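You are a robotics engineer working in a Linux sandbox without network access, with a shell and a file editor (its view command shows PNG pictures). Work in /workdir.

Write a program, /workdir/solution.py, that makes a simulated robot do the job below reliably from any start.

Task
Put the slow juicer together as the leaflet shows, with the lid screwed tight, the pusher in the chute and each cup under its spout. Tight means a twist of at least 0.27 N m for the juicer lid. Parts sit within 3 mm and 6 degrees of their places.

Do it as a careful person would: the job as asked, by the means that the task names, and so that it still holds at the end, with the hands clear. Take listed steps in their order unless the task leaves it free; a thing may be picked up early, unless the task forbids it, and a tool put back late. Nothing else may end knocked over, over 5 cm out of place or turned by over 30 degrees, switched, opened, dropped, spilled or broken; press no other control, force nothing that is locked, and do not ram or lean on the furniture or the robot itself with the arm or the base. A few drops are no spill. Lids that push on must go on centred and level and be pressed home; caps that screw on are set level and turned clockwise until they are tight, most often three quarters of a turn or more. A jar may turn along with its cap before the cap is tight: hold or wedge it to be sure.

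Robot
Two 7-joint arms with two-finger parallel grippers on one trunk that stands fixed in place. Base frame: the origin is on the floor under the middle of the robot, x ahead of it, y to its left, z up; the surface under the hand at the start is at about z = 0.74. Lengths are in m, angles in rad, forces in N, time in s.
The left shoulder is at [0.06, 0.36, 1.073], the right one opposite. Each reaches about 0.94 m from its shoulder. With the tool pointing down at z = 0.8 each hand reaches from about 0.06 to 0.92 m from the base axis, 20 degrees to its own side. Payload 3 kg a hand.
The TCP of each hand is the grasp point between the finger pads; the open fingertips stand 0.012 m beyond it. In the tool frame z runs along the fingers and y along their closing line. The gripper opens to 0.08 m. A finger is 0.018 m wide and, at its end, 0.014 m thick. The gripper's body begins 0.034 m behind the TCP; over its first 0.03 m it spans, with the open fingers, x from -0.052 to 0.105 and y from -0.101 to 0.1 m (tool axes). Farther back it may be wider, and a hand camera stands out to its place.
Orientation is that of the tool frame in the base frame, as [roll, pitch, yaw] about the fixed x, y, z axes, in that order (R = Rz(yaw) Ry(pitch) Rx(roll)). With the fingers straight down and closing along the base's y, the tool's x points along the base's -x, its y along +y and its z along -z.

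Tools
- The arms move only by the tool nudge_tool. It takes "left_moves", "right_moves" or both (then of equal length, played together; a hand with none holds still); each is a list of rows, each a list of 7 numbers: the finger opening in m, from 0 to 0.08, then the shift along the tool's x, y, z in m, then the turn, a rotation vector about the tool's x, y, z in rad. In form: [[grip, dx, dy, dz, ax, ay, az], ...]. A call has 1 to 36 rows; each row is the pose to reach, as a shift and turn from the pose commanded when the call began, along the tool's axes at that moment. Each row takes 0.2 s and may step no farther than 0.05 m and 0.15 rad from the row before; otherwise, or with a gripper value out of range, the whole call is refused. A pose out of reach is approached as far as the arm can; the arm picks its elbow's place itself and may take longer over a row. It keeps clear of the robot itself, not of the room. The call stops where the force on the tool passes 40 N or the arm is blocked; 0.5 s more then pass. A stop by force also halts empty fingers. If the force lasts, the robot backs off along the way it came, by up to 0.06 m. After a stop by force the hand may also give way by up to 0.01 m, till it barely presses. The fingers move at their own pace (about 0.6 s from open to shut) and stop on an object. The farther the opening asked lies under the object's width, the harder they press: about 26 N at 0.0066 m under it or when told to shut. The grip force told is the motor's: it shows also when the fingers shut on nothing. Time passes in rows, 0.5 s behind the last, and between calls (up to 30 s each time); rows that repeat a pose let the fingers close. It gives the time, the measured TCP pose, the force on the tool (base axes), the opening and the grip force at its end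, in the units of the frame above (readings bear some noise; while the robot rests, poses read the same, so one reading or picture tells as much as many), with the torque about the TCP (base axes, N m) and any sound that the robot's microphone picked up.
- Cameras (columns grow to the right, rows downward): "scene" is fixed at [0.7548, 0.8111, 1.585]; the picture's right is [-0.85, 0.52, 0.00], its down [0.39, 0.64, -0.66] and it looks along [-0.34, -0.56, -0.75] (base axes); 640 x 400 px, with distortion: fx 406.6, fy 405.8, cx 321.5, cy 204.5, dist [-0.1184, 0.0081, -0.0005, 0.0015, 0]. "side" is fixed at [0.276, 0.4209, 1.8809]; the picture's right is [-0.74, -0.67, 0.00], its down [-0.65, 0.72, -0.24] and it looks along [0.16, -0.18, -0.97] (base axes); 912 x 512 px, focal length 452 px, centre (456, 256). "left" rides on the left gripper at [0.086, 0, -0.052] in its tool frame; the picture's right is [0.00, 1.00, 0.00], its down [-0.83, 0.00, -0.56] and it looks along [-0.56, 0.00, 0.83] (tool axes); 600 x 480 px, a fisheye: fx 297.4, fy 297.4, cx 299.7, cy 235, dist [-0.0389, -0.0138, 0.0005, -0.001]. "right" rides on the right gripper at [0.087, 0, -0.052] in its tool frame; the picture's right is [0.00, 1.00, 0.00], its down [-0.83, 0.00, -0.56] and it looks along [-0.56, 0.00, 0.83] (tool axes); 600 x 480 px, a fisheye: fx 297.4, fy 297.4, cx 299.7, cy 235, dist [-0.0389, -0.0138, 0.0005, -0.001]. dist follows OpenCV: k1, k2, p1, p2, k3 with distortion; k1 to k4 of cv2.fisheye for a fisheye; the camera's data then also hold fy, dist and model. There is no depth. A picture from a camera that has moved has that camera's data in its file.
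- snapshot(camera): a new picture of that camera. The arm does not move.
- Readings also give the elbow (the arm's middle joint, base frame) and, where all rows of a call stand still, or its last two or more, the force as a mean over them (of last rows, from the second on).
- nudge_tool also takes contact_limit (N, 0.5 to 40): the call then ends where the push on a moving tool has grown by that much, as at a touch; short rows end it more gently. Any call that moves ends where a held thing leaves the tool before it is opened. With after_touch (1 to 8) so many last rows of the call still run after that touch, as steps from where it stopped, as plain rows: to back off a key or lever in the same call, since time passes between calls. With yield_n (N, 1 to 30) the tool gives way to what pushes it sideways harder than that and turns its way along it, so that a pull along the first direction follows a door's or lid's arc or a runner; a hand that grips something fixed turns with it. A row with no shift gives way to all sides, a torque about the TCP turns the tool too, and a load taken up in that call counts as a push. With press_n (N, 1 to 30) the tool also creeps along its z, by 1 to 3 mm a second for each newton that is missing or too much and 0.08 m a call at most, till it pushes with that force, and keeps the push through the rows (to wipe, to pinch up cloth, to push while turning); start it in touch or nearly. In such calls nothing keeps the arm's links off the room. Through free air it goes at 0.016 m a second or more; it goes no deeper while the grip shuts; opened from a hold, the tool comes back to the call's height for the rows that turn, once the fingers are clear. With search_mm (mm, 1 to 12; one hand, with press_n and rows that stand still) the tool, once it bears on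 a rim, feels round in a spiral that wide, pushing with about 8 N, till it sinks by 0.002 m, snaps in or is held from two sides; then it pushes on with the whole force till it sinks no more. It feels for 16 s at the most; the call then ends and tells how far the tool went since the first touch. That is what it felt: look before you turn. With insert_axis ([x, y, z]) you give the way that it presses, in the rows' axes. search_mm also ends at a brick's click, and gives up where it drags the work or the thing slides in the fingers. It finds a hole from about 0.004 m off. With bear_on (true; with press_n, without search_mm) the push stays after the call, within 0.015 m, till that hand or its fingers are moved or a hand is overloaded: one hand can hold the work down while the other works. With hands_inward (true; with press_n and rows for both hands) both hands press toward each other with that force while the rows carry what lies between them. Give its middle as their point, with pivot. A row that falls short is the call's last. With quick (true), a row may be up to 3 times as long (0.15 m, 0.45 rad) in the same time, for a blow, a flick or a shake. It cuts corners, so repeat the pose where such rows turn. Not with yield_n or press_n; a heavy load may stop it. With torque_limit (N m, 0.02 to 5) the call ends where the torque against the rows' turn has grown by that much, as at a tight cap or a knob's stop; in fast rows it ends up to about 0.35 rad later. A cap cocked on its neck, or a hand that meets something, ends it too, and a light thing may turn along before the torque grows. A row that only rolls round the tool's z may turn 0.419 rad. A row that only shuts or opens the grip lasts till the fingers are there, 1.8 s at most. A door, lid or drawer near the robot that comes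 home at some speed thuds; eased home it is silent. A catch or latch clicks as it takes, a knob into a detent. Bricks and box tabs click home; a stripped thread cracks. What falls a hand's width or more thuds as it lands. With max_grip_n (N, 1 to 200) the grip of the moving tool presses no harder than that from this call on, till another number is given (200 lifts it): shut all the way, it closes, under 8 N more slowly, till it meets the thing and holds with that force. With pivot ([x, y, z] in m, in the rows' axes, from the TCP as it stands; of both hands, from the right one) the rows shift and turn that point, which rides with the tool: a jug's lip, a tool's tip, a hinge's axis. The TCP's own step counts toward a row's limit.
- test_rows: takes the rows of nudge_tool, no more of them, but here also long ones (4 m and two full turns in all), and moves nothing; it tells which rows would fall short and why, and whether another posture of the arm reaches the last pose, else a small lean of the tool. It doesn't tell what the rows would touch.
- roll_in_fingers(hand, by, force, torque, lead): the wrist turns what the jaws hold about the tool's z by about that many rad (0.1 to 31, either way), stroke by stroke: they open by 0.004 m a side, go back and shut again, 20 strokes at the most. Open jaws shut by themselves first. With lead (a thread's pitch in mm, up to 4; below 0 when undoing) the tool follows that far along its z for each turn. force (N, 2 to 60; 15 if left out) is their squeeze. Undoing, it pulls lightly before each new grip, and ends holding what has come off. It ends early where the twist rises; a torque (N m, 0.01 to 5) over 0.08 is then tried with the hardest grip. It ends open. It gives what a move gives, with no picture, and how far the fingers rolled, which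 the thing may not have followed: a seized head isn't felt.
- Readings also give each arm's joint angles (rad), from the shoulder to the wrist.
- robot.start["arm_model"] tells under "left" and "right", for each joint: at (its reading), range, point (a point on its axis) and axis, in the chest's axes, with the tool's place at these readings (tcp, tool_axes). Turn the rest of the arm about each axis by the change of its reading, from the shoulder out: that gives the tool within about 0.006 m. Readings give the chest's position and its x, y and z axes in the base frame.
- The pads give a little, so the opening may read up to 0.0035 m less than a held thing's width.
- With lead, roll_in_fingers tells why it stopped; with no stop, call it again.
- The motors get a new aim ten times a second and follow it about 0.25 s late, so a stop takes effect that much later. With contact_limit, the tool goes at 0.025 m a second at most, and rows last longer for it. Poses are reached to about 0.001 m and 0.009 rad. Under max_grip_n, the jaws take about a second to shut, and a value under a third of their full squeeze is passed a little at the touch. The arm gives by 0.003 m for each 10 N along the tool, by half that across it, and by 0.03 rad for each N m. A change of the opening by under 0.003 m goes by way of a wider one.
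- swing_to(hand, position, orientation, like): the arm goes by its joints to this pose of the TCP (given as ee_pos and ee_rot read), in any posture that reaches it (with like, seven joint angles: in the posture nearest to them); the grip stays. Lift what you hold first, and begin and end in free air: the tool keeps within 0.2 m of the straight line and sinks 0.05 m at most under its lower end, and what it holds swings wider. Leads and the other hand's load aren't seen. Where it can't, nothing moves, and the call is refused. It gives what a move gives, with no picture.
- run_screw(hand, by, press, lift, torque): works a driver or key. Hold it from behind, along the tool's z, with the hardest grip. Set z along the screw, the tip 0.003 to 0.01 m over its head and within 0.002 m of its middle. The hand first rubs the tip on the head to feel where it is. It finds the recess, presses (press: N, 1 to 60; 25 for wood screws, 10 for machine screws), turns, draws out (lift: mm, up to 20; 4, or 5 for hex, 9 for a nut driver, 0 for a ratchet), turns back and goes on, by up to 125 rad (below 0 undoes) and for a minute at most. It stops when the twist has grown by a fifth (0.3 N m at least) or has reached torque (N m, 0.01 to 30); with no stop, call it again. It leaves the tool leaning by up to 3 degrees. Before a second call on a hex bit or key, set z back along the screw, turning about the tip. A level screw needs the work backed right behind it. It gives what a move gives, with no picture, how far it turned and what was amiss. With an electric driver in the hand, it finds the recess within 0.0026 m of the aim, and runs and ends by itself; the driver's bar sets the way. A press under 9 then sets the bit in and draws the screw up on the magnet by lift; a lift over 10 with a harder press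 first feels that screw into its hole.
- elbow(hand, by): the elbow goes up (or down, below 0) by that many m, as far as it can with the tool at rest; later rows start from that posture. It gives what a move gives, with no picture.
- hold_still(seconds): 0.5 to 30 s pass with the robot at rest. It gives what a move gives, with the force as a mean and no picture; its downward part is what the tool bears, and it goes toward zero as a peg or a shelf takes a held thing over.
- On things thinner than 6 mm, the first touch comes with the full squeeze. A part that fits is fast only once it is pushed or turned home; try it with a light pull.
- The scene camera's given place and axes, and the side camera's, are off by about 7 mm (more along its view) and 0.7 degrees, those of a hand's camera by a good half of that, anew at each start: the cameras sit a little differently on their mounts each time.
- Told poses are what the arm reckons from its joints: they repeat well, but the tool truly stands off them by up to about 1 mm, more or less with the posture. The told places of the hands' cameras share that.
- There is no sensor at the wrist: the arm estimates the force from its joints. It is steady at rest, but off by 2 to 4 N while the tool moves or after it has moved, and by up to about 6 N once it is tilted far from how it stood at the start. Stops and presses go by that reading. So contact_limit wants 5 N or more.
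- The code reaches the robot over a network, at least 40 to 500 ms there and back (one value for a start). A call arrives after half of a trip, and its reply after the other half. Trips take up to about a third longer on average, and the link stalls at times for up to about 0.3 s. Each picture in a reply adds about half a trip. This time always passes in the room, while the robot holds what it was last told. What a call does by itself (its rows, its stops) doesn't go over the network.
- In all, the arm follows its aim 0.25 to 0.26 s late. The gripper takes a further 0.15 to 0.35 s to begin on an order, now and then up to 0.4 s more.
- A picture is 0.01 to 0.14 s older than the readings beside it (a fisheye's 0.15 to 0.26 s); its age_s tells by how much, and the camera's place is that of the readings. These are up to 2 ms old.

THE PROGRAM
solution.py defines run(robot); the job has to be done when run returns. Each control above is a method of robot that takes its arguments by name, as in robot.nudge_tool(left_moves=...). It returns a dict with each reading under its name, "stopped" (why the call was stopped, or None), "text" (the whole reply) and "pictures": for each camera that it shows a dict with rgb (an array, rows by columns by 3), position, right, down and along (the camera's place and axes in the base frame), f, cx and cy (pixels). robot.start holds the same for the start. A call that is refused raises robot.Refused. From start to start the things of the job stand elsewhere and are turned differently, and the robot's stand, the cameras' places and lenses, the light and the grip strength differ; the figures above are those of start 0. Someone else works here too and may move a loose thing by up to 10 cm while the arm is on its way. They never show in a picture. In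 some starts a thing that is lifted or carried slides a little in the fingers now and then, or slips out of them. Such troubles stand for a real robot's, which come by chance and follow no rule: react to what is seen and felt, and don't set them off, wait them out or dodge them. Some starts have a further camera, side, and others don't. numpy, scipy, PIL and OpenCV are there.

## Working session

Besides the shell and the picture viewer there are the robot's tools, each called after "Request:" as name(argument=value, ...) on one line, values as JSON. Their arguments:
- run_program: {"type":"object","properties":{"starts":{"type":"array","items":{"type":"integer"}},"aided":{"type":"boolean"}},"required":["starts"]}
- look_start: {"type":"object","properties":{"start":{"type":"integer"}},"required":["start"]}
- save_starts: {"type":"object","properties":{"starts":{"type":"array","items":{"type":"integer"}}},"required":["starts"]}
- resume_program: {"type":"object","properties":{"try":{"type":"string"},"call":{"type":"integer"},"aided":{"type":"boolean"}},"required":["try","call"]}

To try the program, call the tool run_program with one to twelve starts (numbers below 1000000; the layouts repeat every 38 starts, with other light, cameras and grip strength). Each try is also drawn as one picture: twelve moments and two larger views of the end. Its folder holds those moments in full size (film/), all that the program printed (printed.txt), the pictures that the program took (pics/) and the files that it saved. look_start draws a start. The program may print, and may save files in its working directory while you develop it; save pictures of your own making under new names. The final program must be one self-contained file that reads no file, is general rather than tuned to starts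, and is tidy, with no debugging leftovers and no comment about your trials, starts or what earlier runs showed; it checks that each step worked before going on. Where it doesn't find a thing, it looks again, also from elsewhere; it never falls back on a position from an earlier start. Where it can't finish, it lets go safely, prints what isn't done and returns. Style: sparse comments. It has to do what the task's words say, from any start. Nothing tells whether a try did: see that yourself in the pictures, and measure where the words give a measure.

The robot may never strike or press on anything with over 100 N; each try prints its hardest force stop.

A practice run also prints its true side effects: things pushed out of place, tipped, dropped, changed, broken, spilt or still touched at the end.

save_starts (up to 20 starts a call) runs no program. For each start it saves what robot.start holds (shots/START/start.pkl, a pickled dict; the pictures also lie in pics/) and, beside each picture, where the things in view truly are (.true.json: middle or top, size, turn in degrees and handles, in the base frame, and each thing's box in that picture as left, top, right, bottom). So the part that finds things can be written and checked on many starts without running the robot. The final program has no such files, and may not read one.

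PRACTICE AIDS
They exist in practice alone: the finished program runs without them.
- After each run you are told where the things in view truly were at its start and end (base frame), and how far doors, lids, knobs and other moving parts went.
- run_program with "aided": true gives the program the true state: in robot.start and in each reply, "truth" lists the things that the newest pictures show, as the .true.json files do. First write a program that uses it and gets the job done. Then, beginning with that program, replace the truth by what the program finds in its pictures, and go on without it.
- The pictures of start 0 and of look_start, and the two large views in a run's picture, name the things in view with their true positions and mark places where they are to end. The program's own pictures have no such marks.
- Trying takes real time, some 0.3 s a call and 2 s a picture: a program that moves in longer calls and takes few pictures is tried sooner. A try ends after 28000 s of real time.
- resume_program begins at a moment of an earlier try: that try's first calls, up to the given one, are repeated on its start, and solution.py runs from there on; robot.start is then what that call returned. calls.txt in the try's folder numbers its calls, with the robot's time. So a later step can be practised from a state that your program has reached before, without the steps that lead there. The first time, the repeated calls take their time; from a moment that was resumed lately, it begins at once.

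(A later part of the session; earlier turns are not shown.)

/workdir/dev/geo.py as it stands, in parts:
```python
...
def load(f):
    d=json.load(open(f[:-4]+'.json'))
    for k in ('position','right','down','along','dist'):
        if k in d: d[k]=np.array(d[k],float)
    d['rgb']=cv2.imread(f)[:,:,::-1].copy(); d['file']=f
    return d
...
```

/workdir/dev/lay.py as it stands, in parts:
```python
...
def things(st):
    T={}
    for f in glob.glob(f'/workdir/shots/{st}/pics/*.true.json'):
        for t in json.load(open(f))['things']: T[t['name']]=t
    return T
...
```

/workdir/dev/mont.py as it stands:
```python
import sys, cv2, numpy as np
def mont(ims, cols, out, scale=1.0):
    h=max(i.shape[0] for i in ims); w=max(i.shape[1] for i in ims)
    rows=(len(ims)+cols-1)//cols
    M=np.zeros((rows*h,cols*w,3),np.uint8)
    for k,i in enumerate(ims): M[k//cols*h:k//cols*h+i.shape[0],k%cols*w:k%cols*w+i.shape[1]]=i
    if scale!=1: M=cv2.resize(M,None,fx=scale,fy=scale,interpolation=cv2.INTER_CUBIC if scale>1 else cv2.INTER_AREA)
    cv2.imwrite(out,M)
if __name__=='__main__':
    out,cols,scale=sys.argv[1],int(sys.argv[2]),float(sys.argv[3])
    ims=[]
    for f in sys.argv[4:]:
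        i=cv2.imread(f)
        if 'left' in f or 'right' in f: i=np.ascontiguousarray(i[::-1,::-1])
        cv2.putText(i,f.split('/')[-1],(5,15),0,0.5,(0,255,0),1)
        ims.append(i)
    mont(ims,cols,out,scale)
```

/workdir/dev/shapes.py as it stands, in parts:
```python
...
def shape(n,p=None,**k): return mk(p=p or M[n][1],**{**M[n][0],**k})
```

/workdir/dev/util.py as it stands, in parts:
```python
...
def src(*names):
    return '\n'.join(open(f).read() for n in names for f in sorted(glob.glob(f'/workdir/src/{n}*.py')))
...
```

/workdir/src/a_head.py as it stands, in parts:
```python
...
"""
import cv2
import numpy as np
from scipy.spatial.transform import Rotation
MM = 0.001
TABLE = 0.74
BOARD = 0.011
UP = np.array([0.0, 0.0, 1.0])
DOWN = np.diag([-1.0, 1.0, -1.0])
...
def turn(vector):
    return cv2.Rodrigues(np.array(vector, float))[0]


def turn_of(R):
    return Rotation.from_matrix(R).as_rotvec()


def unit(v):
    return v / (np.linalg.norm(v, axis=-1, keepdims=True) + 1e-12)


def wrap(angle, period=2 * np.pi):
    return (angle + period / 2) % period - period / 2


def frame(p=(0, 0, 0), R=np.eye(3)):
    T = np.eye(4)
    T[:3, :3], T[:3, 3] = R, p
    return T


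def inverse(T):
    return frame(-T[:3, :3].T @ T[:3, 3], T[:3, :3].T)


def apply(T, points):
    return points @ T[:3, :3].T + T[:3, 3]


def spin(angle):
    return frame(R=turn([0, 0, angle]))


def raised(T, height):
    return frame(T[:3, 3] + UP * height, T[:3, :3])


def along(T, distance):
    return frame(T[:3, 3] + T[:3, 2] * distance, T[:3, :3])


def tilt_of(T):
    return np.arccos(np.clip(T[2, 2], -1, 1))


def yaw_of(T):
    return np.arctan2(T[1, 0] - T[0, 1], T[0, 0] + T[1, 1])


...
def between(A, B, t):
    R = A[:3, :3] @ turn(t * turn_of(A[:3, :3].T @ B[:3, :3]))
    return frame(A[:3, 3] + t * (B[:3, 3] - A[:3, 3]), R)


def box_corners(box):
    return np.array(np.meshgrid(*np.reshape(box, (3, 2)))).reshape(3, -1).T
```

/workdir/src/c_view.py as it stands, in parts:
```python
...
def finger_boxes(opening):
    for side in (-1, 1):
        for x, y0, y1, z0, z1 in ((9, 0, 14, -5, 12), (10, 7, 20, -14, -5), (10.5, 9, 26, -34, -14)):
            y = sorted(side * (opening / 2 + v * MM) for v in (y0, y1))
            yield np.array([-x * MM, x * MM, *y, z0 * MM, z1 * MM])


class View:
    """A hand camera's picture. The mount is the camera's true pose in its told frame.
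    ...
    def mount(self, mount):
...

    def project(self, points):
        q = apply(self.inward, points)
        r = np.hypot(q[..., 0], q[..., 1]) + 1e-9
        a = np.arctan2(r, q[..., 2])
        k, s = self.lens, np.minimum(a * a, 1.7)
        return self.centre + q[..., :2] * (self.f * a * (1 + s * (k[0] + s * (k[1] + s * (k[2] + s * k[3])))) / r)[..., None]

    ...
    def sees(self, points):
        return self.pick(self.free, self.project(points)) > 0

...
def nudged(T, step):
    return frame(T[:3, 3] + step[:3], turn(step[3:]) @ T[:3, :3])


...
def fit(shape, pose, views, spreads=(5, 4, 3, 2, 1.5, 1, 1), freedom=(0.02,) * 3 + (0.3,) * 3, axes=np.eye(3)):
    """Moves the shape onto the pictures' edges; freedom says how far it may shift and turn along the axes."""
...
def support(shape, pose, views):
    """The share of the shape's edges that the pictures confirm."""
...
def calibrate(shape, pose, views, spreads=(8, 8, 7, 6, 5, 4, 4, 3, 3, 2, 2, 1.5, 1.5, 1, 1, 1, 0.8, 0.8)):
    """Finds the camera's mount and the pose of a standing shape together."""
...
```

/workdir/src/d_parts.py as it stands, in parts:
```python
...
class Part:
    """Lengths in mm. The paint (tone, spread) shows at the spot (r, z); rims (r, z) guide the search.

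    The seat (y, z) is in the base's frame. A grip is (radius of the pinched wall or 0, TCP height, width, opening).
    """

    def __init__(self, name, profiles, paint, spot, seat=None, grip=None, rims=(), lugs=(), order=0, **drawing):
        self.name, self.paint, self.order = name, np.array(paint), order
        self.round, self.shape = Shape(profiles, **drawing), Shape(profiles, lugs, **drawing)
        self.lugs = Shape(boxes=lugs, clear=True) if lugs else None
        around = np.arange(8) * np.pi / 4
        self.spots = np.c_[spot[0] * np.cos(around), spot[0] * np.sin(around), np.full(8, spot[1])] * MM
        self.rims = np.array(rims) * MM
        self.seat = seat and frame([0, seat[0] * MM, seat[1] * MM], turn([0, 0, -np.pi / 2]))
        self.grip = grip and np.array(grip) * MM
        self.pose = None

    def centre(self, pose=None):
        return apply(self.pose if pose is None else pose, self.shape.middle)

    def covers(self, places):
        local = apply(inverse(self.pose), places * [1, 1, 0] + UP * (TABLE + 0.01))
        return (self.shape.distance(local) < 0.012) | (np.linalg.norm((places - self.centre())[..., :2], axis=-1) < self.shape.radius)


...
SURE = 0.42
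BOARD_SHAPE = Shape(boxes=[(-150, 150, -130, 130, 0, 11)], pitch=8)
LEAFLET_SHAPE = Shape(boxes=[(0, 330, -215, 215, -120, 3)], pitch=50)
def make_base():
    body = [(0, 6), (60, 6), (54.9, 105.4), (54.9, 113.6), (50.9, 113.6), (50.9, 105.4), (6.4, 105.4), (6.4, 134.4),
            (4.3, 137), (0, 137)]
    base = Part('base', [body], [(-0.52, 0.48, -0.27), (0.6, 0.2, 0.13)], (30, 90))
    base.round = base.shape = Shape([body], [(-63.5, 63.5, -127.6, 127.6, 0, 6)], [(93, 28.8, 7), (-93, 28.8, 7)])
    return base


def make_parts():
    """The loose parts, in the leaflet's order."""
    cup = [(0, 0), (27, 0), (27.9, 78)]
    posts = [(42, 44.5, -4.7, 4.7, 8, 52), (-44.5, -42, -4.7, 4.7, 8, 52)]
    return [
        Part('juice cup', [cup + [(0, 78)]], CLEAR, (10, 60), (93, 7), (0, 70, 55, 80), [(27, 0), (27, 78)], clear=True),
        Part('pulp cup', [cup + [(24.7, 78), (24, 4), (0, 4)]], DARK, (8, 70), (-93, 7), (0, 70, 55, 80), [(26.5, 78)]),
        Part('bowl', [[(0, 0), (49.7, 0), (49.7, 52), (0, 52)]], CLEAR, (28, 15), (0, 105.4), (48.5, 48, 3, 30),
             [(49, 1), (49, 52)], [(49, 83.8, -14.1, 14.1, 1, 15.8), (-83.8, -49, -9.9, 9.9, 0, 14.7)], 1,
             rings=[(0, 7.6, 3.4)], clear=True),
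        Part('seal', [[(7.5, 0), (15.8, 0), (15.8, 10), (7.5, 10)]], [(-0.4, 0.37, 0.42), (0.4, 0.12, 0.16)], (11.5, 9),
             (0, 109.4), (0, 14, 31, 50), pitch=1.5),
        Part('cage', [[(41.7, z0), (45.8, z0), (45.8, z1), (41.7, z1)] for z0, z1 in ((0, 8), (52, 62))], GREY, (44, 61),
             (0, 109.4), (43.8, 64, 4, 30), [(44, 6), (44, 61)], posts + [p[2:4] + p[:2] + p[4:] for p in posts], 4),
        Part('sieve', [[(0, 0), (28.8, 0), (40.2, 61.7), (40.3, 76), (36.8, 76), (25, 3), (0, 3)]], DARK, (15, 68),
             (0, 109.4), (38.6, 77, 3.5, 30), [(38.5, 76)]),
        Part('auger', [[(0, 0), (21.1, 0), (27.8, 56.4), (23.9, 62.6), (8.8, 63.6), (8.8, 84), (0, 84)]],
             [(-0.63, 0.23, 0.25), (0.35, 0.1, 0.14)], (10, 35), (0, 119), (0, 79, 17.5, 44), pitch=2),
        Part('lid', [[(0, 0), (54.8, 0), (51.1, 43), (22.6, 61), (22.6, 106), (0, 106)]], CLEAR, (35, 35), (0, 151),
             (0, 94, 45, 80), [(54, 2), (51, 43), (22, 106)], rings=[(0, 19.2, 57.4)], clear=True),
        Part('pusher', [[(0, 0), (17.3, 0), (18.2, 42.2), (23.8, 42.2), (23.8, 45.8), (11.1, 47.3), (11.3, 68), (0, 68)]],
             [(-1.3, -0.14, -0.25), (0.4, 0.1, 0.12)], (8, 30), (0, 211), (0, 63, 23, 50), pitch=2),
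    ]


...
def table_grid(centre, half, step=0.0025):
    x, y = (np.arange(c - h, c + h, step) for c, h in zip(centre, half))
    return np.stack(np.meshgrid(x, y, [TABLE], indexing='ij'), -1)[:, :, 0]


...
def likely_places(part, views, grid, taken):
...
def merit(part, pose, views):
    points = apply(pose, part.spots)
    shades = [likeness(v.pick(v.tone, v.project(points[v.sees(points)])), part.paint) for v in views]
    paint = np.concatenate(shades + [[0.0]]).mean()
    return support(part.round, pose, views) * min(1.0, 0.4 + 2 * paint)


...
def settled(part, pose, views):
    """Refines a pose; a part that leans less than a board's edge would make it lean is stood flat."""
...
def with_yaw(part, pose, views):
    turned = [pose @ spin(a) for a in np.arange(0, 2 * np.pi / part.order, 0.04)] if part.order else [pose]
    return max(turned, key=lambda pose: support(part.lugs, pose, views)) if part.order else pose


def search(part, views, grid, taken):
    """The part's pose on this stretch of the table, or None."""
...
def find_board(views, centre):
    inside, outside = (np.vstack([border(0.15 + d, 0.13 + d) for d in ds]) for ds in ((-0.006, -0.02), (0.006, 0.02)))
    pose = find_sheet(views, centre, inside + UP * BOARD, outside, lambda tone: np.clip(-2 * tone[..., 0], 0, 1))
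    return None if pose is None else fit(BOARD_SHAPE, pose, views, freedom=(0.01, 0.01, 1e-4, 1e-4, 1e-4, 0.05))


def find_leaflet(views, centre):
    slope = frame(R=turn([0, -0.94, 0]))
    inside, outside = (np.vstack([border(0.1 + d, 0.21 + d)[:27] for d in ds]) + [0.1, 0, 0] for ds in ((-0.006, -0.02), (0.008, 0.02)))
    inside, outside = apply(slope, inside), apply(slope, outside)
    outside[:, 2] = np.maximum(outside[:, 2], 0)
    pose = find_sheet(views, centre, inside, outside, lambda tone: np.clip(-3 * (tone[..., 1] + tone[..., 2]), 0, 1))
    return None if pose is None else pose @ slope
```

```bash
cd /workdir; cat > src/e_arm.py <<'E'


# ---------------------------------------------------------------- arms

class Trouble(Exception):
    """A step did not go as planned."""


def box_skin(box, pitch=16):
    lines = [np.linspace(a, b, int((b - a) / pitch) + 2) for a, b in np.reshape(box, (3, 2))]
    points = np.stack(np.meshgrid(*lines), -1).reshape(-1, 3)
    return points[((points == box[::2]) | (points == box[1::2])).any(1)] * MM


HAND = np.vstack([box_skin(box) for box in ((-19, 19, -104, 104, -50, -34), (-30, 30, -104, 104, -100, -50),
                                            (-52, -30, -16, 16, -80, -46), (30, 110, -15, 15, -80, -50))])


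def finger_points(opening):
    return np.vstack([box_corners(box) for box in finger_boxes(opening)])


def gap_between(A, B):
    return np.linalg.norm(A[:3, 3] - B[:3, 3]), np.linalg.norm(turn_of(A[:3, :3].T @ B[:3, :3]))


def eased(rows):
    """Shares of a way that takes this many rows at full speed, with a soft start and end."""
    k = np.arange(1, int(np.ceil(rows + 1.6)) + 1)
    steps = np.minimum(1, np.minimum(k, k[::-1]) / 2.5)
    return np.cumsum(steps) / steps.sum()


def line(A, B, step=0.04):
    distance, angle = gap_between(A, B)
    if distance < 1e-4 and angle < 1e-3:
        return []
    return [between(A, B, t) for t in eased(max(distance / step, angle / 0.12))]


class Arm:
    def __init__(self, robot, side):
        self.robot, self.side, self.sign = robot, side, 1 if side == 'left' else -1
        start, model = robot.start, robot.start['arm_model'][side]
        self.chest = frame(start['chest position'], np.array(start['chest axes']).T)
        self.zero, self.limits, self.points, self.axes = (np.array(model[k]) for k in ('at', 'range', 'point', 'axis'))
        self.tip = frame(model['tcp'], np.array(model['tool_axes']).T)
        self.shoulder = apply(self.chest, self.points[0])
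        self.mount, self.grip, self.parked, self.solved = np.eye(4), 0.08, False, {}
        self.load = self.held = None
        self.read(start)

    def read(self, reply):
        value = lambda name: np.array(reply[f'{self.side}_{name}'])
        self.pose = frame(value('ee_pos'), Rotation.from_euler('xyz', value('ee_rot')).as_matrix())
        self.width, self.torque, self.joints = float(value('gripper_width')), value('ft_torque'), value('joint angles')
        return reply

    def chain(self, joints):
        T, points, axes = self.chest, [], []
        for point, axis, angle in zip(self.points, self.axes, joints - self.zero):
            points.append(apply(T, point))
            axes.append(T[:3, :3] @ axis)
            R = turn(unit(axis) * angle)
            T = T @ frame(point - R @ point, R)
        return T @ self.tip, np.array(points), np.array(axes)

    def posture(self, pose):
        """Joint angles for the pose with the elbow up, whatever their limits; None where it is out of reach."""
        key = np.round(pose[:3], 4).tobytes()
        if key not in self.solved:
            wrist = along(pose, -0.2)[:3, 3] - self.shoulder
            heading = np.arctan2(wrist[1], wrist[0])
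            joints = np.array([-self.sign * heading, 0.2, 0, 1.8, 0, 1.3, self.sign * (yaw_of(pose @ frame(R=DOWN)) - heading)])
            self.solved[key] = None
            for _ in range(14):
                T, points, axes = self.chain(joints)
                error = np.r_[pose[:3, 3] - T[:3, 3], turn_of(pose[:3, :3] @ T[:3, :3].T)]
                if np.abs(error).max() < 3e-4:
                    joints[6] = self.limits[6].mean() + wrap(joints[6] - self.limits[6].mean())
                    self.solved[key] = joints
                    break
                J = np.vstack([np.cross(axes, T[:3, 3] - points).T, axes.T]) * [1, 1, 0, 1, 1, 1, 1]
                step = J.T @ np.linalg.solve(J @ J.T + 1e-5 * np.eye(6), error)
                joints = joints + step / max(1, np.abs(step).max() / 0.6)
        return self.solved[key]

    def reaches(self, pose):
        joints = self.posture(pose)
        return joints is not None and joints[3] > 0.75 and np.abs(joints[4]) < 1.7 and (
            np.minimum(joints - self.limits[:, 0], self.limits[:, 1] - joints).min() > 0.18)

    def clockwise_room(self, joints):
        return joints[6] - self.limits[6, 0] if self.sign > 0 else self.limits[6, 1] - joints[6]

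    def bulk(self, pose):
        """Centres and radii of balls round the hand's body, the wrist and the forearm."""
        points = self.chain(self.posture(pose))[1]
        links = [along(pose, -0.14)[:3, 3], along(pose, -0.23)[:3, 3], *np.linspace(points[4], points[3], 5)]
        return np.vstack([apply(pose, HAND), links]), np.r_[np.full(len(HAND), 0.004), np.full(len(links), 0.068)]

    def tips(self):
        """Points of the fingers and of what they hold, in the tool frame."""
        if self.load is None:
            return finger_points(self.grip)
        return np.vstack([finger_points(self.width), apply(self.held, self.load.shape.creases[::3, :3])])

    def over(self, pose, height):
        """The pose lifted till nothing hangs below the height, and drawn in where the arm is too short for that."""
        lowest = apply(pose, np.vstack([HAND, self.tips()]))[:, 2].min()
        lifted = raised(pose, max(0.0, TABLE + height - lowest))
        inward = unit((self.shoulder - lifted[:3, 3]) * [1, 1, 0])
        for distance in np.arange(0, 0.15, 0.01):
            joints = self.posture(frame(lifted[:3, 3] + inward * distance, pose[:3, :3]))
            if joints is not None and joints[3] > 0.72:
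                return frame(lifted[:3, 3] + inward * distance, pose[:3, :3])
        return None

    def sweep(self, A, B):
        """A straight way on which the hand turns the way round that its last joint allows."""
        first, last = self.posture(A), self.posture(B)
        turns = [frame(R=self.chain(first + t * (last - first))[0][:3, :3]) for t in np.linspace(0, 1, 9)]
        angle = 8 * max(gap_between(*pair)[1] for pair in zip(turns, turns[1:]))
        shares = eased(max(gap_between(A, B)[0] / 0.04, angle / 0.13))[:-1]
        return [frame(between(A, B, t)[:3, 3], self.chain(first + t * (last - first))[0][:3, :3]) for t in shares] + [B]

    def play(self, poses, **feel):
        """Runs through the poses, one a row. A call that feels returns why it stopped; for others a stop is trouble."""
        self.parked = False
        while poses:
            rows = []
            for pose in poses[:36]:
                step = inverse(self.pose) @ pose
                rows.append([self.grip, *step[:3, 3].tolist(), *turn_of(step[:3, :3]).tolist()])
                if np.linalg.norm(rows[-1][4:]) > 2.9:
                    break
            try:
                stopped = self.read(self.robot.nudge_tool(**{self.side + '_moves': rows}, **feel))['stopped']
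            except self.robot.Refused as refusal:
                raise Trouble(f'a move was refused: {refusal}')
            if self.load is not None and self.width < 0.0012:
                raise Trouble(f'the {self.load.name} slipped out of the fingers')
            if stopped and feel:
                return stopped
            distance, angle = gap_between(self.pose, poses[len(rows) - 1])
            if stopped or not feel and (distance > 0.008 or angle > 0.04):
                raise Trouble(f'the {self.side} arm was held up: {stopped or "out of reach"}')
            poses = poses[len(rows):]
        return None

    def move(self, goal, step=0.04, **feel):
        return self.play(line(self.pose, goal, step), **feel)

    def fingers(self, opening):
        self.grip = float(min(opening, 0.08))
        self.play([self.pose] * 2)

    def look(self):
        picture = self.read(self.robot.snapshot(camera=self.side))['pictures'][self.side]
        return View(picture, self.pose, self.width, self.mount)
E
cat > src/f_plan.py <<'E'


# ---------------------------------------------------------------- planning

Thing = namedtuple('Thing', 'shape pose')
Pick = namedtuple('Pick', 'cost arm grip opening width')
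Plan = namedtuple('Plan', 'cost pick goal seats')
AREA = (0.33, 0.66)
HEADROOM = 1.38
QUARTERS = np.arange(20) * np.pi / 10


class Bench:
    """What stands where, and which grips and ways that leaves."""

    def __init__(self, arms):
        self.arms, self.base, self.parts = arms, make_base(), make_parts()
        self.boards, self.leaflets, self.seated = [], [], []

    def known(self, but=None):
        return [part for part in [self.base] + self.parts if part.pose is not None and part is not but]

    def gaps(self, points, radii, things):
        return [(thing.shape.distance(apply(inverse(thing.pose), points)) - radii).min() for thing in things
                if np.linalg.norm(points - thing.pose[:3, 3], axis=1).min() < 0.35]

    def room_gaps(self, points, radii):
        gaps = [(points[:, 2] - radii).min() - TABLE]
        if self.base.pose is not None:
            x, y, _ = (points - self.base.pose[:3, 3]).T
            gaps += [AREA[1] + 0.04 - (np.abs(y) + radii).max(), (np.maximum(0.2 - x, HEADROOM - points[:, 2]) - radii).min()]
        return gaps + self.gaps(points, radii, self.boards + self.leaflets)

    def risk(self, arm, pose, tips, part=None, nested=False):
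        """Grows as the hand nears other things; infinite where it touches one or the arm does not reach."""
        if not arm.reaches(pose):
            return np.inf
        (body, radii), tips = arm.bulk(pose), apply(pose, tips)
        others = self.known(part)
        gaps = self.room_gaps(body, radii) + self.gaps(body, radii, others) + self.room_gaps(tips, 0.0)
        gaps += self.gaps(tips, 0.002, [other for other in others if not (nested and other in self.seated)])
        return np.inf if min(gaps) < 0 else np.exp(-np.array(gaps) / 0.01).sum()

    def visit_cost(self, arm, pose, opening, part, nested=False):
        """The cost of bringing the hand down to the pose and taking it away again."""
        cost, tips = 0.0, finger_points(opening)
        for stop in (pose, along(pose, -0.05), raised(pose, 0.04)):
            cost += self.risk(arm, stop, tips, part, nested)
            if cost == np.inf:
                return cost
        joints = arm.posture(pose)
        return cost + 0.03 * (joints[6] - arm.limits[6].mean()) ** 2 + 2 * max(0, 1.1 - joints[3]) + 0.3 * abs(joints[4])

    def grips(self, part, pose):
        """Tool poses in the part's frame, each with its cost, opening and width."""
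        wall, height, width, opening = part.grip
        if tilt_of(pose) < 1.1:
            for lean in (0, 0.18, -0.18, 0.36, -0.36):
                for R in (pointing(yaw, lean) for yaw in QUARTERS):
                    for side in (-1, 1) if wall else (0,):
                        place = UP * (height + 0.008 * abs(lean)) + R[:, 1] * wall * side
                        yield 6 * abs(lean), frame(place, R), opening, width
        elif part.waist is not None:
            skyward = np.arctan2(pose[2, 1], pose[2, 0])
            for lean in np.arange(0.45, 1.9, 0.12):
                for R in (pointing(skyward, -lean), pointing(skyward + np.pi, lean)):
                    yield abs(lean - 0.75), frame(UP * part.waist[0], R), min(0.08, part.waist[1] + 0.03), part.waist[1]

    def picks(self, part, pose):
        found = []
        for arm in self.arms:
            beyond = arm.sign * (self.base.pose[1, 3] - pose[1, 3])
            for cost, grip, opening, width in self.grips(part, pose) if beyond < 0.25 else ():
                body = apply(grip, HAND)
                if part.shape.distance(body).min() > 0.006:
                    cost += self.visit_cost(arm, pose @ grip, opening, part) + 2 * beyond
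                    found.append(Pick(cost, arm, grip, opening, width))
        return sorted((pick for pick in found if pick.cost < np.inf), key=lambda pick: pick.cost)

    def seat_of(self, part):
        return self.base.pose @ part.seat

    def seat_cost(self, part, pick, tool):
        if part.turns and tilt_of(tool) < np.pi - 0.13:
            return np.inf
        cost = self.visit_cost(pick.arm, raised(tool, part.drop), pick.width + 0.007, part, nested=True)
        cost += self.risk(pick.arm, raised(tool, part.entry - part.seat[2, 3] + 0.03), np.zeros((1, 3)), part)
        if part.name == 'lid' and cost < np.inf:
            cost += 0.5 * max(0, 5.3 - pick.arm.clockwise_room(pick.arm.posture(tool)))
        return cost

    def cheapest(self, part, picks, goals, seats):
        best, costs = Plan(np.inf, None, None, seats), {}
        for pick in picks:
            for goal in goals if pick.cost < best.cost else ():
                tool = goal @ pick.grip
                key = pick.arm.side, (np.round(tool, 3) + 0.0).tobytes()
                if key not in costs:
                    costs[key] = (self.seat_cost(part, pick, tool) if seats else
                                  self.visit_cost(pick.arm, tool, pick.opening, part))
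                if pick.cost + costs[key] < best.cost:
                    best = Plan(pick.cost + costs[key], pick, goal, seats)
        return best if best.pick else None

    def free_spots(self, part, room):
        """Level places to put a part down for a fresh grip, the roomiest and nearest first."""
        home = self.base.pose[:3, 3] - [0.1, 0, 0]
        spots = table_grid(home[:2] + [0.06, 0], (0.13, 0.42), 0.02).reshape(-1, 3)
        for board in self.boards:
            outside = (np.abs(apply(inverse(board.pose), spots))[:, :2] - [0.15, 0.13]).max(1)
            spots = (spots + UP * BOARD * (outside < 0)[:, None])[np.abs(outside) > room + 0.012]
        gaps = np.min([other.shape.distance(apply(inverse(other.pose), spots + UP * z))
                       for other in self.known(part) + self.leaflets for z in (0.003, 0.05)], 0) - room
        costs = np.linalg.norm(spots - home, axis=1) + 0.5 * np.linalg.norm(spots - part.centre(), axis=1) - 5 * np.minimum(gaps, 0.09)
        chosen = []
        for k in np.argsort(costs):
            if gaps[k] > 0.025 and all(np.linalg.norm(spots[k] - other) > 0.07 for other in chosen):
                chosen.append(spots[k])
        return chosen[:8]

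    def stopovers(self, part, pose):
        """Sets of poses on the table: upright, and for a lying part also lying another way round."""
        for spot in self.free_spots(part, part.shape.radius if part.order != 1 else 0.085):
            yield [frame(spot) @ spin(yaw) for yaw in QUARTERS]
        if tilt_of(pose) > 1.1:
            lying = frame(R=pose[:3, :3]) @ frame(-part.shape.middle)
            lying = raised(lying, -apply(lying, part.shape.creases[:, :3])[:, 2].min())
            for spot in self.free_spots(part, part.shape.height / 2)[:4]:
                for heading in np.pi + np.array([0, 0.8, -0.8, 1.6, -1.6]):
                    yield [frame(spot) @ spin(heading - np.arctan2(pose[1, 2], pose[0, 2])) @ lying]

    def plan(self, part, pose, picks=None, stops=2, seats=True):
        """The next move for a part: onto its seat, or else to a place from which the seat can be reached."""
        picks = self.picks(part, pose) if picks is None else picks
        if not picks:
            return None
        if seats and tilt_of(pose) < 1.1:
            yaws = np.arange(part.order) * 2 * np.pi / part.order if part.order else QUARTERS
            plan = self.cheapest(part, picks, [self.seat_of(part) @ spin(yaw) for yaw in yaws], True)
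            if plan:
                return plan
        for goals in self.stopovers(part, pose) if stops else ():
            lies = tilt_of(goals[0]) > 1.1
            plan = self.cheapest(part, picks[:30], goals, False) if stops > lies else None
            if plan and self.plan(part, plan.goal, stops=int(lies)):
                return plan
        return None
E
cat > src/g_job.py <<'E'


# ---------------------------------------------------------------- the job

SIGHT = np.array([-0.562, 0, 0.827])
CAMERA = np.array([0.0865, 0, -0.052])
SEARCH_ORDER = ('sieve', 'cage', 'lid', 'pulp cup', 'bowl', 'juice cup', 'auger', 'seal', 'pusher')
DITHER = np.array([[0, 0, 0], [0, 0, 0], [1, 0, 0], [-1, 0, 0], [0, 1, 0], [0, -1, 0]]) * 0.0012


class Job(Bench):
    def __init__(self, robot):
        super().__init__([Arm(robot, 'left'), Arm(robot, 'right')])
        self.named = {part.name: part for part in [self.base] + self.parts}

    # ------------------------------------------------------------ moving about

    def travel(self, arm, goal):
        """Up, across and down to the goal."""
        other = self.arms[arm.sign > 0]
        if not other.parked and other.load is None:
            self.park(other)
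        self.cross(arm, goal)

    def cross(self, arm, goal):
        ways, tips = [], arm.tips()
        for height in np.arange(0.14, 0.34, 0.02):
            start, end = arm.over(arm.pose, height), arm.over(goal, height)
            if start is None or end is None:
                continue
            way, gaps = arm.sweep(start, end), [0.1]
            for pose in way[::2]:
                points = apply(pose, np.vstack([HAND, tips]))
                gaps += self.gaps(points, 0.0, self.known(arm.load) + self.leaflets)
            ways.append((min(gaps), line(arm.pose, start) + way + line(end, goal)))
            if min(gaps) > 0.022:
                break
        if not ways:
            raise Trouble('no way was found for the hand')
        arm.play(max(ways, key=lambda way: way[0])[1])

    def park(self, arm):
        y = 0.0 if self.base.pose is None else self.base.pose[1, 3]
        self.cross(arm, frame([0.33, y + 0.48 * arm.sign, 1.08], DOWN))
        arm.parked = True

    def look_at(self, arm, point, distance, yaw, pitch=0.0):
        """A picture of the point, from as near to the wanted side as there is room for."""
        tips = finger_points(0.08)
        offers = [(abs(turned) + 2 * abs(tipped) + 8 * back, pointing(yaw + turned, pitch + tipped), distance + back)
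                  for turned in (0, 0.4, -0.4, 0.8, -0.8, 1.4, -1.4) for tipped in (0, 0.25, -0.25, 0.5) for back in (0, 0.04, 0.08, 0.14)]
        for _, R, away in sorted(offers, key=lambda offer: offer[0]):
            pose = frame(point - R @ (SIGHT * away + CAMERA), R)
            if apply(pose, tips)[:, 2].min() > TABLE + 0.135 and self.risk(arm, pose, tips) < 0.15:
                arm.grip = 0.08
                self.travel(arm, pose)
                return arm.look()
        raise Trouble('there is no room to look')

    def nearer_arm(self, point):
        return min(self.arms, key=lambda arm: np.linalg.norm(arm.shoulder - point))

    # ------------------------------------------------------------ finding things

    def find_base(self):
        base, grid = self.base, table_grid((0.56, 0.0), (0.3, 0.45), 0.004)
        for arm, y in zip(self.arms * 2, (0.05, -0.05, 0.25, -0.25)):
            views = [self.look_at(arm, np.array([0.56, y, TABLE]), 0.45, -0.4 * arm.sign)]
            for place in likely_places(base, views, grid, []):
                poses = [fit(base.shape, frame(place + [x, 0, 0]) @ spin(yaw), views, (8, 7, 6, 5, 4, 3, 3, 2, 2, 1.5, 1),
                             (0.04, 0.04, 0.005, 0.01, 0.01, 0.3)) for yaw in (0, -0.4, 0.4) for x in (0, 0.02, -0.02)]
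                pose = max(poses, key=lambda pose: support(base.shape, pose, views))
                if support(base.shape, pose, views) > 0.4:
                    base.pose = frame([*pose[:2, 3], TABLE]) @ spin(yaw_of(pose))
                    return
        raise Trouble('the base was not found')

    def overview(self, arm, ahead=0.0):
        centre = self.base.pose[:3, 3]
        return [self.look_at(arm, centre + [ahead - 0.03, arm.sign * y, 0], 0.36, 0.0, ahead - 0.25) for y in (0.44, 0.28, 0.12)]

    def get_bearings(self):
        """Finds the base, sets each hand camera right by it, and maps the table."""
        self.find_base()
        base, views = self.base, []
        for arm in self.arms:
            wide, top = self.overview(arm), base.pose[:3, 3] + UP * 0.09
            for turned in (0.0, 0.3, -0.3):
                close = [self.look_at(arm, top, distance, arm.sign * (turned - yaw))
                         for yaw, distance in ((-0.5, 0.27), (0.3, 0.21), (1.0, 0.27), (1.7, 0.21))]
                pose, arm.mount = calibrate(base.shape, base.pose, wide[1:] + close)
                if support(base.shape, pose, close) > 0.5:
                    break
            else:
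                raise Trouble(f'the {arm.side} camera could not be set right')
            base.pose = frame([*pose[:2, 3], TABLE]) @ spin(yaw_of(pose))
            wide[0].mount(arm.mount)
            views += wide + close
        centre, wide = base.pose[:3, 3], views[:3] + views[7:10]
        boards = [find_board(wide, centre + [0, y, 0]) for y in (0.3, -0.3)]
        self.boards = [Thing(BOARD_SHAPE, pose) for pose in boards if pose is not None]
        self.leaflets = [Thing(LEAFLET_SHAPE, pose) for pose in [find_leaflet(wide, centre + [0.2, 0, 0])] if pose is not None]
        self.find_missing(views)

    def find_missing(self, views):
        grid = table_grid(self.base.pose[:2, 3] + [0.04, 0], AREA)
        for part in (self.named[name] for name in SEARCH_ORDER):
            if part.pose is None:
                part.pose = search(part, views, grid, self.known())

    def refresh(self, part, views):
        """Follows a loose part that may have been moved; True where it was found."""
        pose = settled(part, with_yaw(part, fit(part.round, part.pose, views), views), views)
        if min(merit(part, pose, [view]) for view in views[-2:]) < 0.33 or merit(part, pose, views) < SURE:
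            pose = search(part, views, table_grid(part.centre()[:2], (0.15, 0.15)), self.known(part))
        if pose is not None:
            part.pose = pose
        return pose is not None

    def inspect(self, part):
        """Close pictures of a loose part from two sides; its pose is brought up to date from them."""
        for ahead in (0.0, 0.12, -0.08, None):
            for _ in range(3 if part.pose is not None else 0):
                centre = part.centre()
                arm = self.nearer_arm(centre)
                heading = np.arctan2(*(centre - arm.shoulder)[1::-1])
                views = [self.look_at(arm, centre, 0.21, heading + turned) for turned in (-0.6, 0.6)]
                if not self.refresh(part, views):
                    break
                if np.linalg.norm(part.centre() - centre) < 0.03:
                    self.check_neighbours(part, views)
                    return views
            part.pose = None
            if ahead is not None:
                self.find_missing([view for arm in self.arms for view in self.overview(arm, ahead)])
        raise Trouble(f'the {part.name} was not found')

    def check_neighbours(self, part, views):
        for other in self.parts:
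            if other is not part and other not in self.seated and other.pose is not None:
                seen = [view for view in views if view.sees(other.centre())]
                if seen and np.linalg.norm(other.centre() - part.centre()) < 0.26 and merit(other, other.pose, seen) < 0.3:
                    self.refresh(other, views)

    # ------------------------------------------------------------ taking and putting

    def take(self, part):
        views = self.inspect(part)
        plan = self.plan(part, part.pose)
        if plan is None:
            raise Trouble(f'no grip on the {part.name} was found')
        _, arm, grip, opening, width = plan.pick
        arm.grip = float(opening)
        self.travel(arm, along(part.pose @ grip, -0.05 - 0.3 * abs(grip[2, 3] - part.grip[1])))
        view = arm.look()
        pose = settled(part, part.pose, views + [view])
        if support(part.shape, pose, [view]) < 0.33 or gap_between(pose, part.pose)[0] > 0.006:
            raise Trouble(f'the {part.name} has moved')
        part.pose = pose
        arm.move(along(pose @ grip, -0.035))
        arm.move(pose @ grip, contact_limit=10)
        if gap_between(arm.pose, pose @ grip)[0] > 0.003:
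            raise Trouble(f'the fingers met something on their way to the {part.name}')
        arm.fingers(0.0)
        if not 0.5 * width < arm.width < width + 0.008:
            raise Trouble(f'the fingers missed the {part.name}')
        arm.load, arm.held = part, inverse(grip)
        arm.move(raised(arm.pose, 0.03), 0.015)
        return plan

    def gauge(self, arm):
        """Measures how the load lies in the fingers."""
        part, view = arm.load, arm.look()
        spreads, freedom = (10, 8, 6, 4, 3, 2, 1.5, 1, 1), (0.004, 0.001, 0.004, 0.02, 0.15, 0.08)
        starts = [arm.held]
        for _ in range(2):
            poses = [fit(part.shape, arm.pose @ start, [view], spreads, freedom, arm.pose[:3, :3]) for start in starts]
            pose = max(poses, key=lambda pose: support(part.shape, pose, [view]))
            if support(part.shape, pose, [view]) > 0.5:
                break
            starts = [frame([0, 0, z], turn([0, a, 0])) @ arm.held for z in (0, 0.006, -0.004) for a in (0, 0.15, -0.15, 0.35, -0.35)]
        if support(part.shape, pose, [view]) < 0.3:
            raise Trouble(f'the {part.name} does not show in the fingers')
        arm.held = inverse(arm.pose) @ pose
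        view.cover(part.shape, pose)
        return view

    def tool_for(self, arm, goal):
        """The tool pose that puts the load at the goal; a round load may keep its turn."""
        if arm.load.order == 1 or tilt_of(goal) > 1.1:
            return goal @ inverse(arm.held)
        yaw = yaw_of(inverse(goal) @ arm.pose @ arm.held)
        return goal @ spin(yaw - (wrap(yaw, 2 * np.pi / arm.load.order) if arm.load.order else 0)) @ inverse(arm.held)

    def carry(self, plan):
        """Takes the load to its goal and lets go; True where that was its seat and it went in."""
        arm = plan.pick.arm
        part = arm.load
        for _ in range(3):
            clear = part.entry - part.seat[2, 3] if plan.seats else 0.0
            self.travel(arm, raised(plan.goal @ inverse(arm.held), clear + 0.03))
            view = self.gauge(arm)
            pick = plan.pick._replace(grip=inverse(arm.held))
            slid = gap_between(pick.grip, plan.pick.grip)
            if slid[0] < 0.005 and slid[1] < 0.08:
                if not plan.seats:
                    return self.put_down(arm, plan.goal, pick.opening)
                if self.insert(arm, view):
                    return True
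                plan = self.plan(part, plan.goal, [pick._replace(grip=inverse(arm.held))], seats=False)
            else:
                plan = self.plan(part, part.pose, [pick])
            if plan is None:
                break
        raise Trouble(f'the {part.name} lies badly in the fingers')

    def let_go(self, arm, opening):
        arm.load.pose, arm.load = arm.pose @ arm.held, None
        arm.fingers(opening)

    def put_down(self, arm, goal, opening):
        tool = self.tool_for(arm, goal)
        arm.move(raised(tool, 0.012))
        arm.move(raised(tool, -0.004), 0.002, contact_limit=6)
        self.let_go(arm, opening)
        arm.move(along(arm.pose, -0.05), 0.015)
        return False

    def insert(self, arm, view):
        part = arm.load
        for dither in DITHER:
            for _ in range(4):
                tool = self.tool_for(arm, self.target(part, view))
                hover = raised(tool, part.entry - part.seat[2, 3] + 0.005)
                distance, angle = gap_between(hover @ arm.held, arm.pose @ arm.held)
                if distance < 0.0007 and angle < 0.012:
                    break
                arm.move(hover, 0.015)
                view = self.gauge(arm)
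            tool = nudged(tool, np.r_[dither, 0, 0, 0])
            if dither.any():
                arm.move(nudged(hover, np.r_[dither, 0, 0, 0]))
            if self.press_home(arm, tool):
                self.let_go(arm, arm.width + 0.007)
                arm.move(raised(arm.pose, 0.06), 0.015)
                return self.sits(arm, part)
            arm.move(raised(arm.pose, hover[2, 3] - arm.pose[2, 3] + 0.004), 0.015)
            view = self.gauge(arm)
        return False

    def target(self, part, view):
        """The seat, centred on the part that it mates with as this picture shows it."""
        mate, seat = self.named[part.mate], self.seat_of(part)
        mate.pose = fit(mate.shape, mate.pose, [view], (3, 2, 1.5, 1, 1), (0.001, 0.001, 1e-4, 1e-4, 1e-4, 0.002))
        if mate is self.base:
            return self.seat_of(part)
        return frame([*along(mate.pose, mate.shape.height)[:2, 3], seat[2, 3]], seat[:3, :3])

    def press_home(self, arm, tool):
        part = arm.load
        proud = lambda: arm.pose[2, 3] - tool[2, 3]
        arm.move(raised(tool, part.drop or -0.003), 0.004, contact_limit=8)
        if part.name == 'auger' and 0.003 < proud() < 0.02:
            self.find_key(arm, tool)
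        if proud() > part.drop + 0.0025:
            return False
        return part.name != 'lid' or self.screw(arm)

    def twist(self, arm, angle, step, **feel):
        """Turns the load about its own axis."""
        axis = frame((arm.pose @ arm.held)[:3, 3])
        count = int(np.ceil(abs(angle) / step))
        return arm.play([axis @ spin(angle * k / count) @ inverse(axis) @ arm.pose for k in range(1, count + 1)], **feel)

    def find_key(self, arm, tool):
        """Turns the auger under a light push till its socket drops over the shaft."""
        start, way = arm.pose[2, 3], -1 if arm.clockwise_room(arm.joints) > 2.8 else 1
        for _ in range(12):
            self.twist(arm, 0.12 * way, 0.04, press_n=6)
            if arm.pose[2, 3] < start - 0.002:
                arm.move(raised(arm.pose, tool[2, 3] - arm.pose[2, 3] - 0.003), 0.004, contact_limit=8)
                return

    def screw(self, arm):
        """Turns the lid clockwise till it is tight."""
        firm = 0
        for _ in range(30):
            room = arm.clockwise_room(arm.joints) - 0.12
            if room < 0.12:
                self.grip_afresh(arm)
                continue
            if firm:
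                stopped = self.twist(arm, -0.09, 0.03, press_n=5)
            else:
                stopped = self.twist(arm, -min(room, 2.0), 0.06, press_n=5, torque_limit=0.45)
            firm = firm + 1 if arm.torque[2] > 0.3 or stopped else 0
            if arm.torque[2] > 0.62 or firm > 3:
                return True
        return False

    def grip_afresh(self, arm):
        part, arm.load = arm.load, None
        arm.fingers(0.08)
        self.twist(arm, 2.5, 0.13)
        arm.fingers(0.0)
        arm.load = part

    def sits(self, arm, part):
        """Checks by a picture that the part stayed on its seat."""
        view = arm.look()
        seat = frame([*part.pose[:2, 3], self.seat_of(part)[2, 3]]) @ spin(yaw_of(part.pose))
        part.pose = fit(part.shape, seat, [view], (3, 2, 1.5, 1, 1), (0.002, 0.002, 0.001, 0.01, 0.01, 0.03))
        self.seated.append(part)
        return True

    # ------------------------------------------------------------ the whole

    def recover(self):
        """Leaves the hands empty and clear of the work."""
        for arm in self.arms:
            if arm.load is not None and arm.width > 0.0012:
                part = arm.load
                pick = Pick(0.0, arm, inverse(arm.held), min(0.08, arm.width + 0.025), arm.width)
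                arm.move(raised(arm.pose, 0.02))
                plan = self.plan(part, part.pose, [pick], seats=False)
                if plan:
                    self.travel(arm, raised(plan.goal @ pick.grip, 0.03))
                    self.put_down(arm, plan.goal, pick.opening)
            elif not arm.parked:
                if arm.load is not None:
                    self.let_go(arm, 0.02)
                arm.fingers(max(arm.grip, arm.width + 0.01))
                if arm.pose[2, 3] < TABLE + 0.15:
                    arm.move(along(arm.pose, -0.04), 0.015)

    def assemble(self, part):
        for _ in range(8):
            try:
                self.recover()
                if self.carry(self.take(part)):
                    return
            except Trouble as trouble:
                print(f'{part.name}: {trouble}')
        raise Trouble(f'the {part.name} could not be put in its place')


def run(robot):
    job = Job(robot)
    try:
        job.get_bearings()
        for part in job.parts:
            job.assemble(part)
    except Trouble as trouble:
        print(f'Stopped: {trouble}. Not done:', ', '.join(part.name for part in job.parts if part not in job.seated))
    for step in (job.recover, *(lambda arm=arm: job.park(arm) for arm in job.arms)):
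        try:
            step()
        except Trouble as trouble:
            print(f'While clearing the hands: {trouble}')
E
python3 - <<'E'
s=open('/workdir/src/a_head.py').read()
s=s.replace('import cv2\n','from collections import namedtuple\n\nimport cv2\n')
open('/workdir/src/a_head.py','w').write(s)
s=open('/workdir/src/c_view.py').read()
s=s.replace('''    def project(self''','''    def cover(self, shape, pose):
        hull = cv2.convexHull(np.int32(self.project(apply(pose, shape.creases[:, :3]))))
        cv2.fillConvexPoly(self.free, hull, 0)
        cv2.polylines(self.free, [hull], True, 0, 5)

    def project(self''')
open('/workdir/src/c_view.py','w').write(s)
s=open('/workdir/src/d_parts.py').read()
s=s.replace('''    The seat (y, z) is in the base's frame. A grip is (radius of the pinched wall or 0, TCP height, width, opening).
    """

    def __init__(self, name, profiles, paint, spot, seat=None, grip=None, rims=(), lugs=(), order=0, **drawing):
        self.name, self.paint, self.order = name, np.array(paint), order
''','''    The seat is (mate, y and z in the base's frame, z at which the part first meets the others).
    A grip is (radius of the pinched wall or 0, TCP height, width, opening); a lying part is taken at its waist (z, width).
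    """

    def __init__(self, name, profiles, paint, spot, seat=('', 0, 0, 0), grip=(), rims=(), lugs=(), order=0,
                 waist=None, drop=0, turns=False, **drawing):
        self.name, self.paint, self.order, self.turns = name, np.array(paint), order, turns
''')
s=s.replace('''        self.seat = seat and frame([0, seat[0] * MM, seat[1] * MM], turn([0, 0, -np.pi / 2]))
        self.grip = grip and np.array(grip) * MM
''','''        self.mate, self.entry, self.drop = seat[0], seat[3] * MM, drop * MM
        self.seat = frame([0, seat[1] * MM, seat[2] * MM], turn([0, 0, -np.pi / 2]))
        self.grip, self.waist = np.array(grip) * MM, waist and np.array(waist) * MM
''')
for a,b in (("(93, 7),","('base', 93, 8, 114),"),("(-93, 7),","('base', -93, 8, 114),"),("(0, 105.4), (48.5","('base', 0, 105.4, 137), (48.5"),("(0, 109.4), (0, 14, 31, 50), pitch=1.5","('base', 0, 109.4, 137), (0, 14, 31, 50), drop=5, pitch=1.5"),
 ("(0, 109.4), (43.8","('bowl', 0, 109.4, 158), (43.8"),("(0, 109.4), (38.6","('cage', 0, 109.4, 172), (38.6"),("(0, 119), (0, 79, 17.5, 44),","('base', 0, 119.4, 186), (0, 79, 17.5, 44), waist=(38, 54), turns=True,"),
 ("(0, 151),","('bowl', 0, 151.4, 172),"),("rings=[(0, 19.2, 57.4)],","turns=True, rings=[(0, 19.2, 57.4)],"),("(0, 211), (0, 63, 23, 50),","('lid', 0, 211.2, 254), (0, 63, 23, 50), waist=(28, 36),")):
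    assert a in s,a
    s=s.replace(a,b)
open('/workdir/src/d_parts.py','w').write(s)
E
cat > dev/t_plan.py <<'E'
from util import *
exec(src('d','e','f','g'))
from lay import things
TN={'base':'slow juicer base','bowl':'juicer bowl','juice cup':'juice cup','pulp cup':'pulp cup','cage':'wiper cage','sieve':'sieve basket','seal':'shaft seal','lid':'juicer lid','pusher':'pusher','auger':'auger'}
class Rob:
    Refused=KeyError
    def __init__(s,st): s.start=pickle.load(open(f'/workdir/shots/{st}/start.pkl','rb'))
def world(st,seed=0):
    rng=np.random.default_rng(seed); T=things(st); J=Job(Rob(st)); b=np.array([*T['slow juicer base']['centre'][:2],0.74]); J.base.pose=frame(b)
    J.boards=[Thing(BOARD_SHAPE,frame([*t['centre'][:2],.74])@spin(np.radians(t['yaw']+90))) for n,t in T.items() if 'board' in n]
    t=T.get('slow juicer leaflet',dict(centre=b+[.28,0,0],yaw=-90)); J.leaflets=[Thing(LEAFLET_SHAPE,frame([*t['centre'][:2],.74])@spin(np.radians(t['yaw']+90))@frame([-.0965,0,0],turn([0,-.94,0])))]
    for p in J.parts:
        t=T.get(TN[p.name])
        if t is None: continue
        c=np.array(t['centre']); a=rng.uniform(0,7)
        if t['tilt']<60:
            B=min(J.boards,key=lambda B:np.linalg.norm(B.pose[:3,3]-c)); l=apply(inverse(B.pose),c); k=np.argmax(abs(l[:2])-[.15,.13]); d=B.pose[:3,k]*np.sign(l[k]); a=np.arctan2(d[1],d[0])
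        p.pose=frame(c,turn(np.radians(t['tilt'])*np.array([-np.sin(a),np.cos(a),0])))@spin(np.radians(t['yaw']))@frame(-p.shape.middle)
        if t['tilt']<1: p.pose[2,3]=.74+.011*(t['foot_top_z'][0]>.745)
    return J
def desc(T): return '%4.0f/%2.0f'%(np.degrees(yaw_of(T@frame(R=DOWN))),180-np.degrees(tilt_of(T)))
if __name__=='__main__':
  for st in map(int,sys.argv[1:]):
    J=world(st); print(st,end=': '); t0=time.time()
    for p in J.parts:
        for k in range(4):
            if p.pose is None: p.pose=J.seat_of(p); break
            P=J.plan(p,p.pose)
            if P is None: print('**NONE**',p.name,end=' | '); p.pose=J.seat_of(p); break
            print(p.name[:5],P.pick.arm.side[0],'%.1f'%P.cost,desc(p.pose@P.pick.grip),'' if P.seats else 'RELAY',end=' | '); p.pose=P.goal
            if P.seats: break
        J.seated.append(p)
    print('%.0fs'%(time.time()-t0),flush=True)
E
time python3 dev/t_plan.py 0 1 3
```

```text
0: juice l 0.5  -53/ 0  | pulp  r 0.3    4/16  | bowl l -0.6  -54/ 0  | seal r 2.5  -26/ 0  | cage l -0.7    0/ 0  | sieve l -0.4  -49/ 0  | auger r -0.6   57/ 0  | lid r -0.1   63/ 0  | pushe r 1.5   -1/21  | 14s
1: juice l 0.7  -37/ 0  | pulp  r 0.3    8/ 0  | bowl l -0.5  -47/ 0  | seal r 2.8   30/ 0  | cage l 0.5  -10/ 1  | sieve l -0.2  -89/ 0  | **NONE** auger | lid r -0.2   45/ 0  | pushe r -0.8   32/ 0  | 34s
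3: juice l 0.9 -112/ 0  | **NONE** pulp cup | bowl l -0.3  -75/ 0  | seal r 3.6   76/ 0  | cage l -0.6    2/11  | sieve l -0.0 -145/15  | **NONE** auger | lid r -0.2   57/ 0  | pushe r -0.4   49/ 0  | 34s
real	1m23.512s
user	1m21.673s
sys	0m0.252s
```

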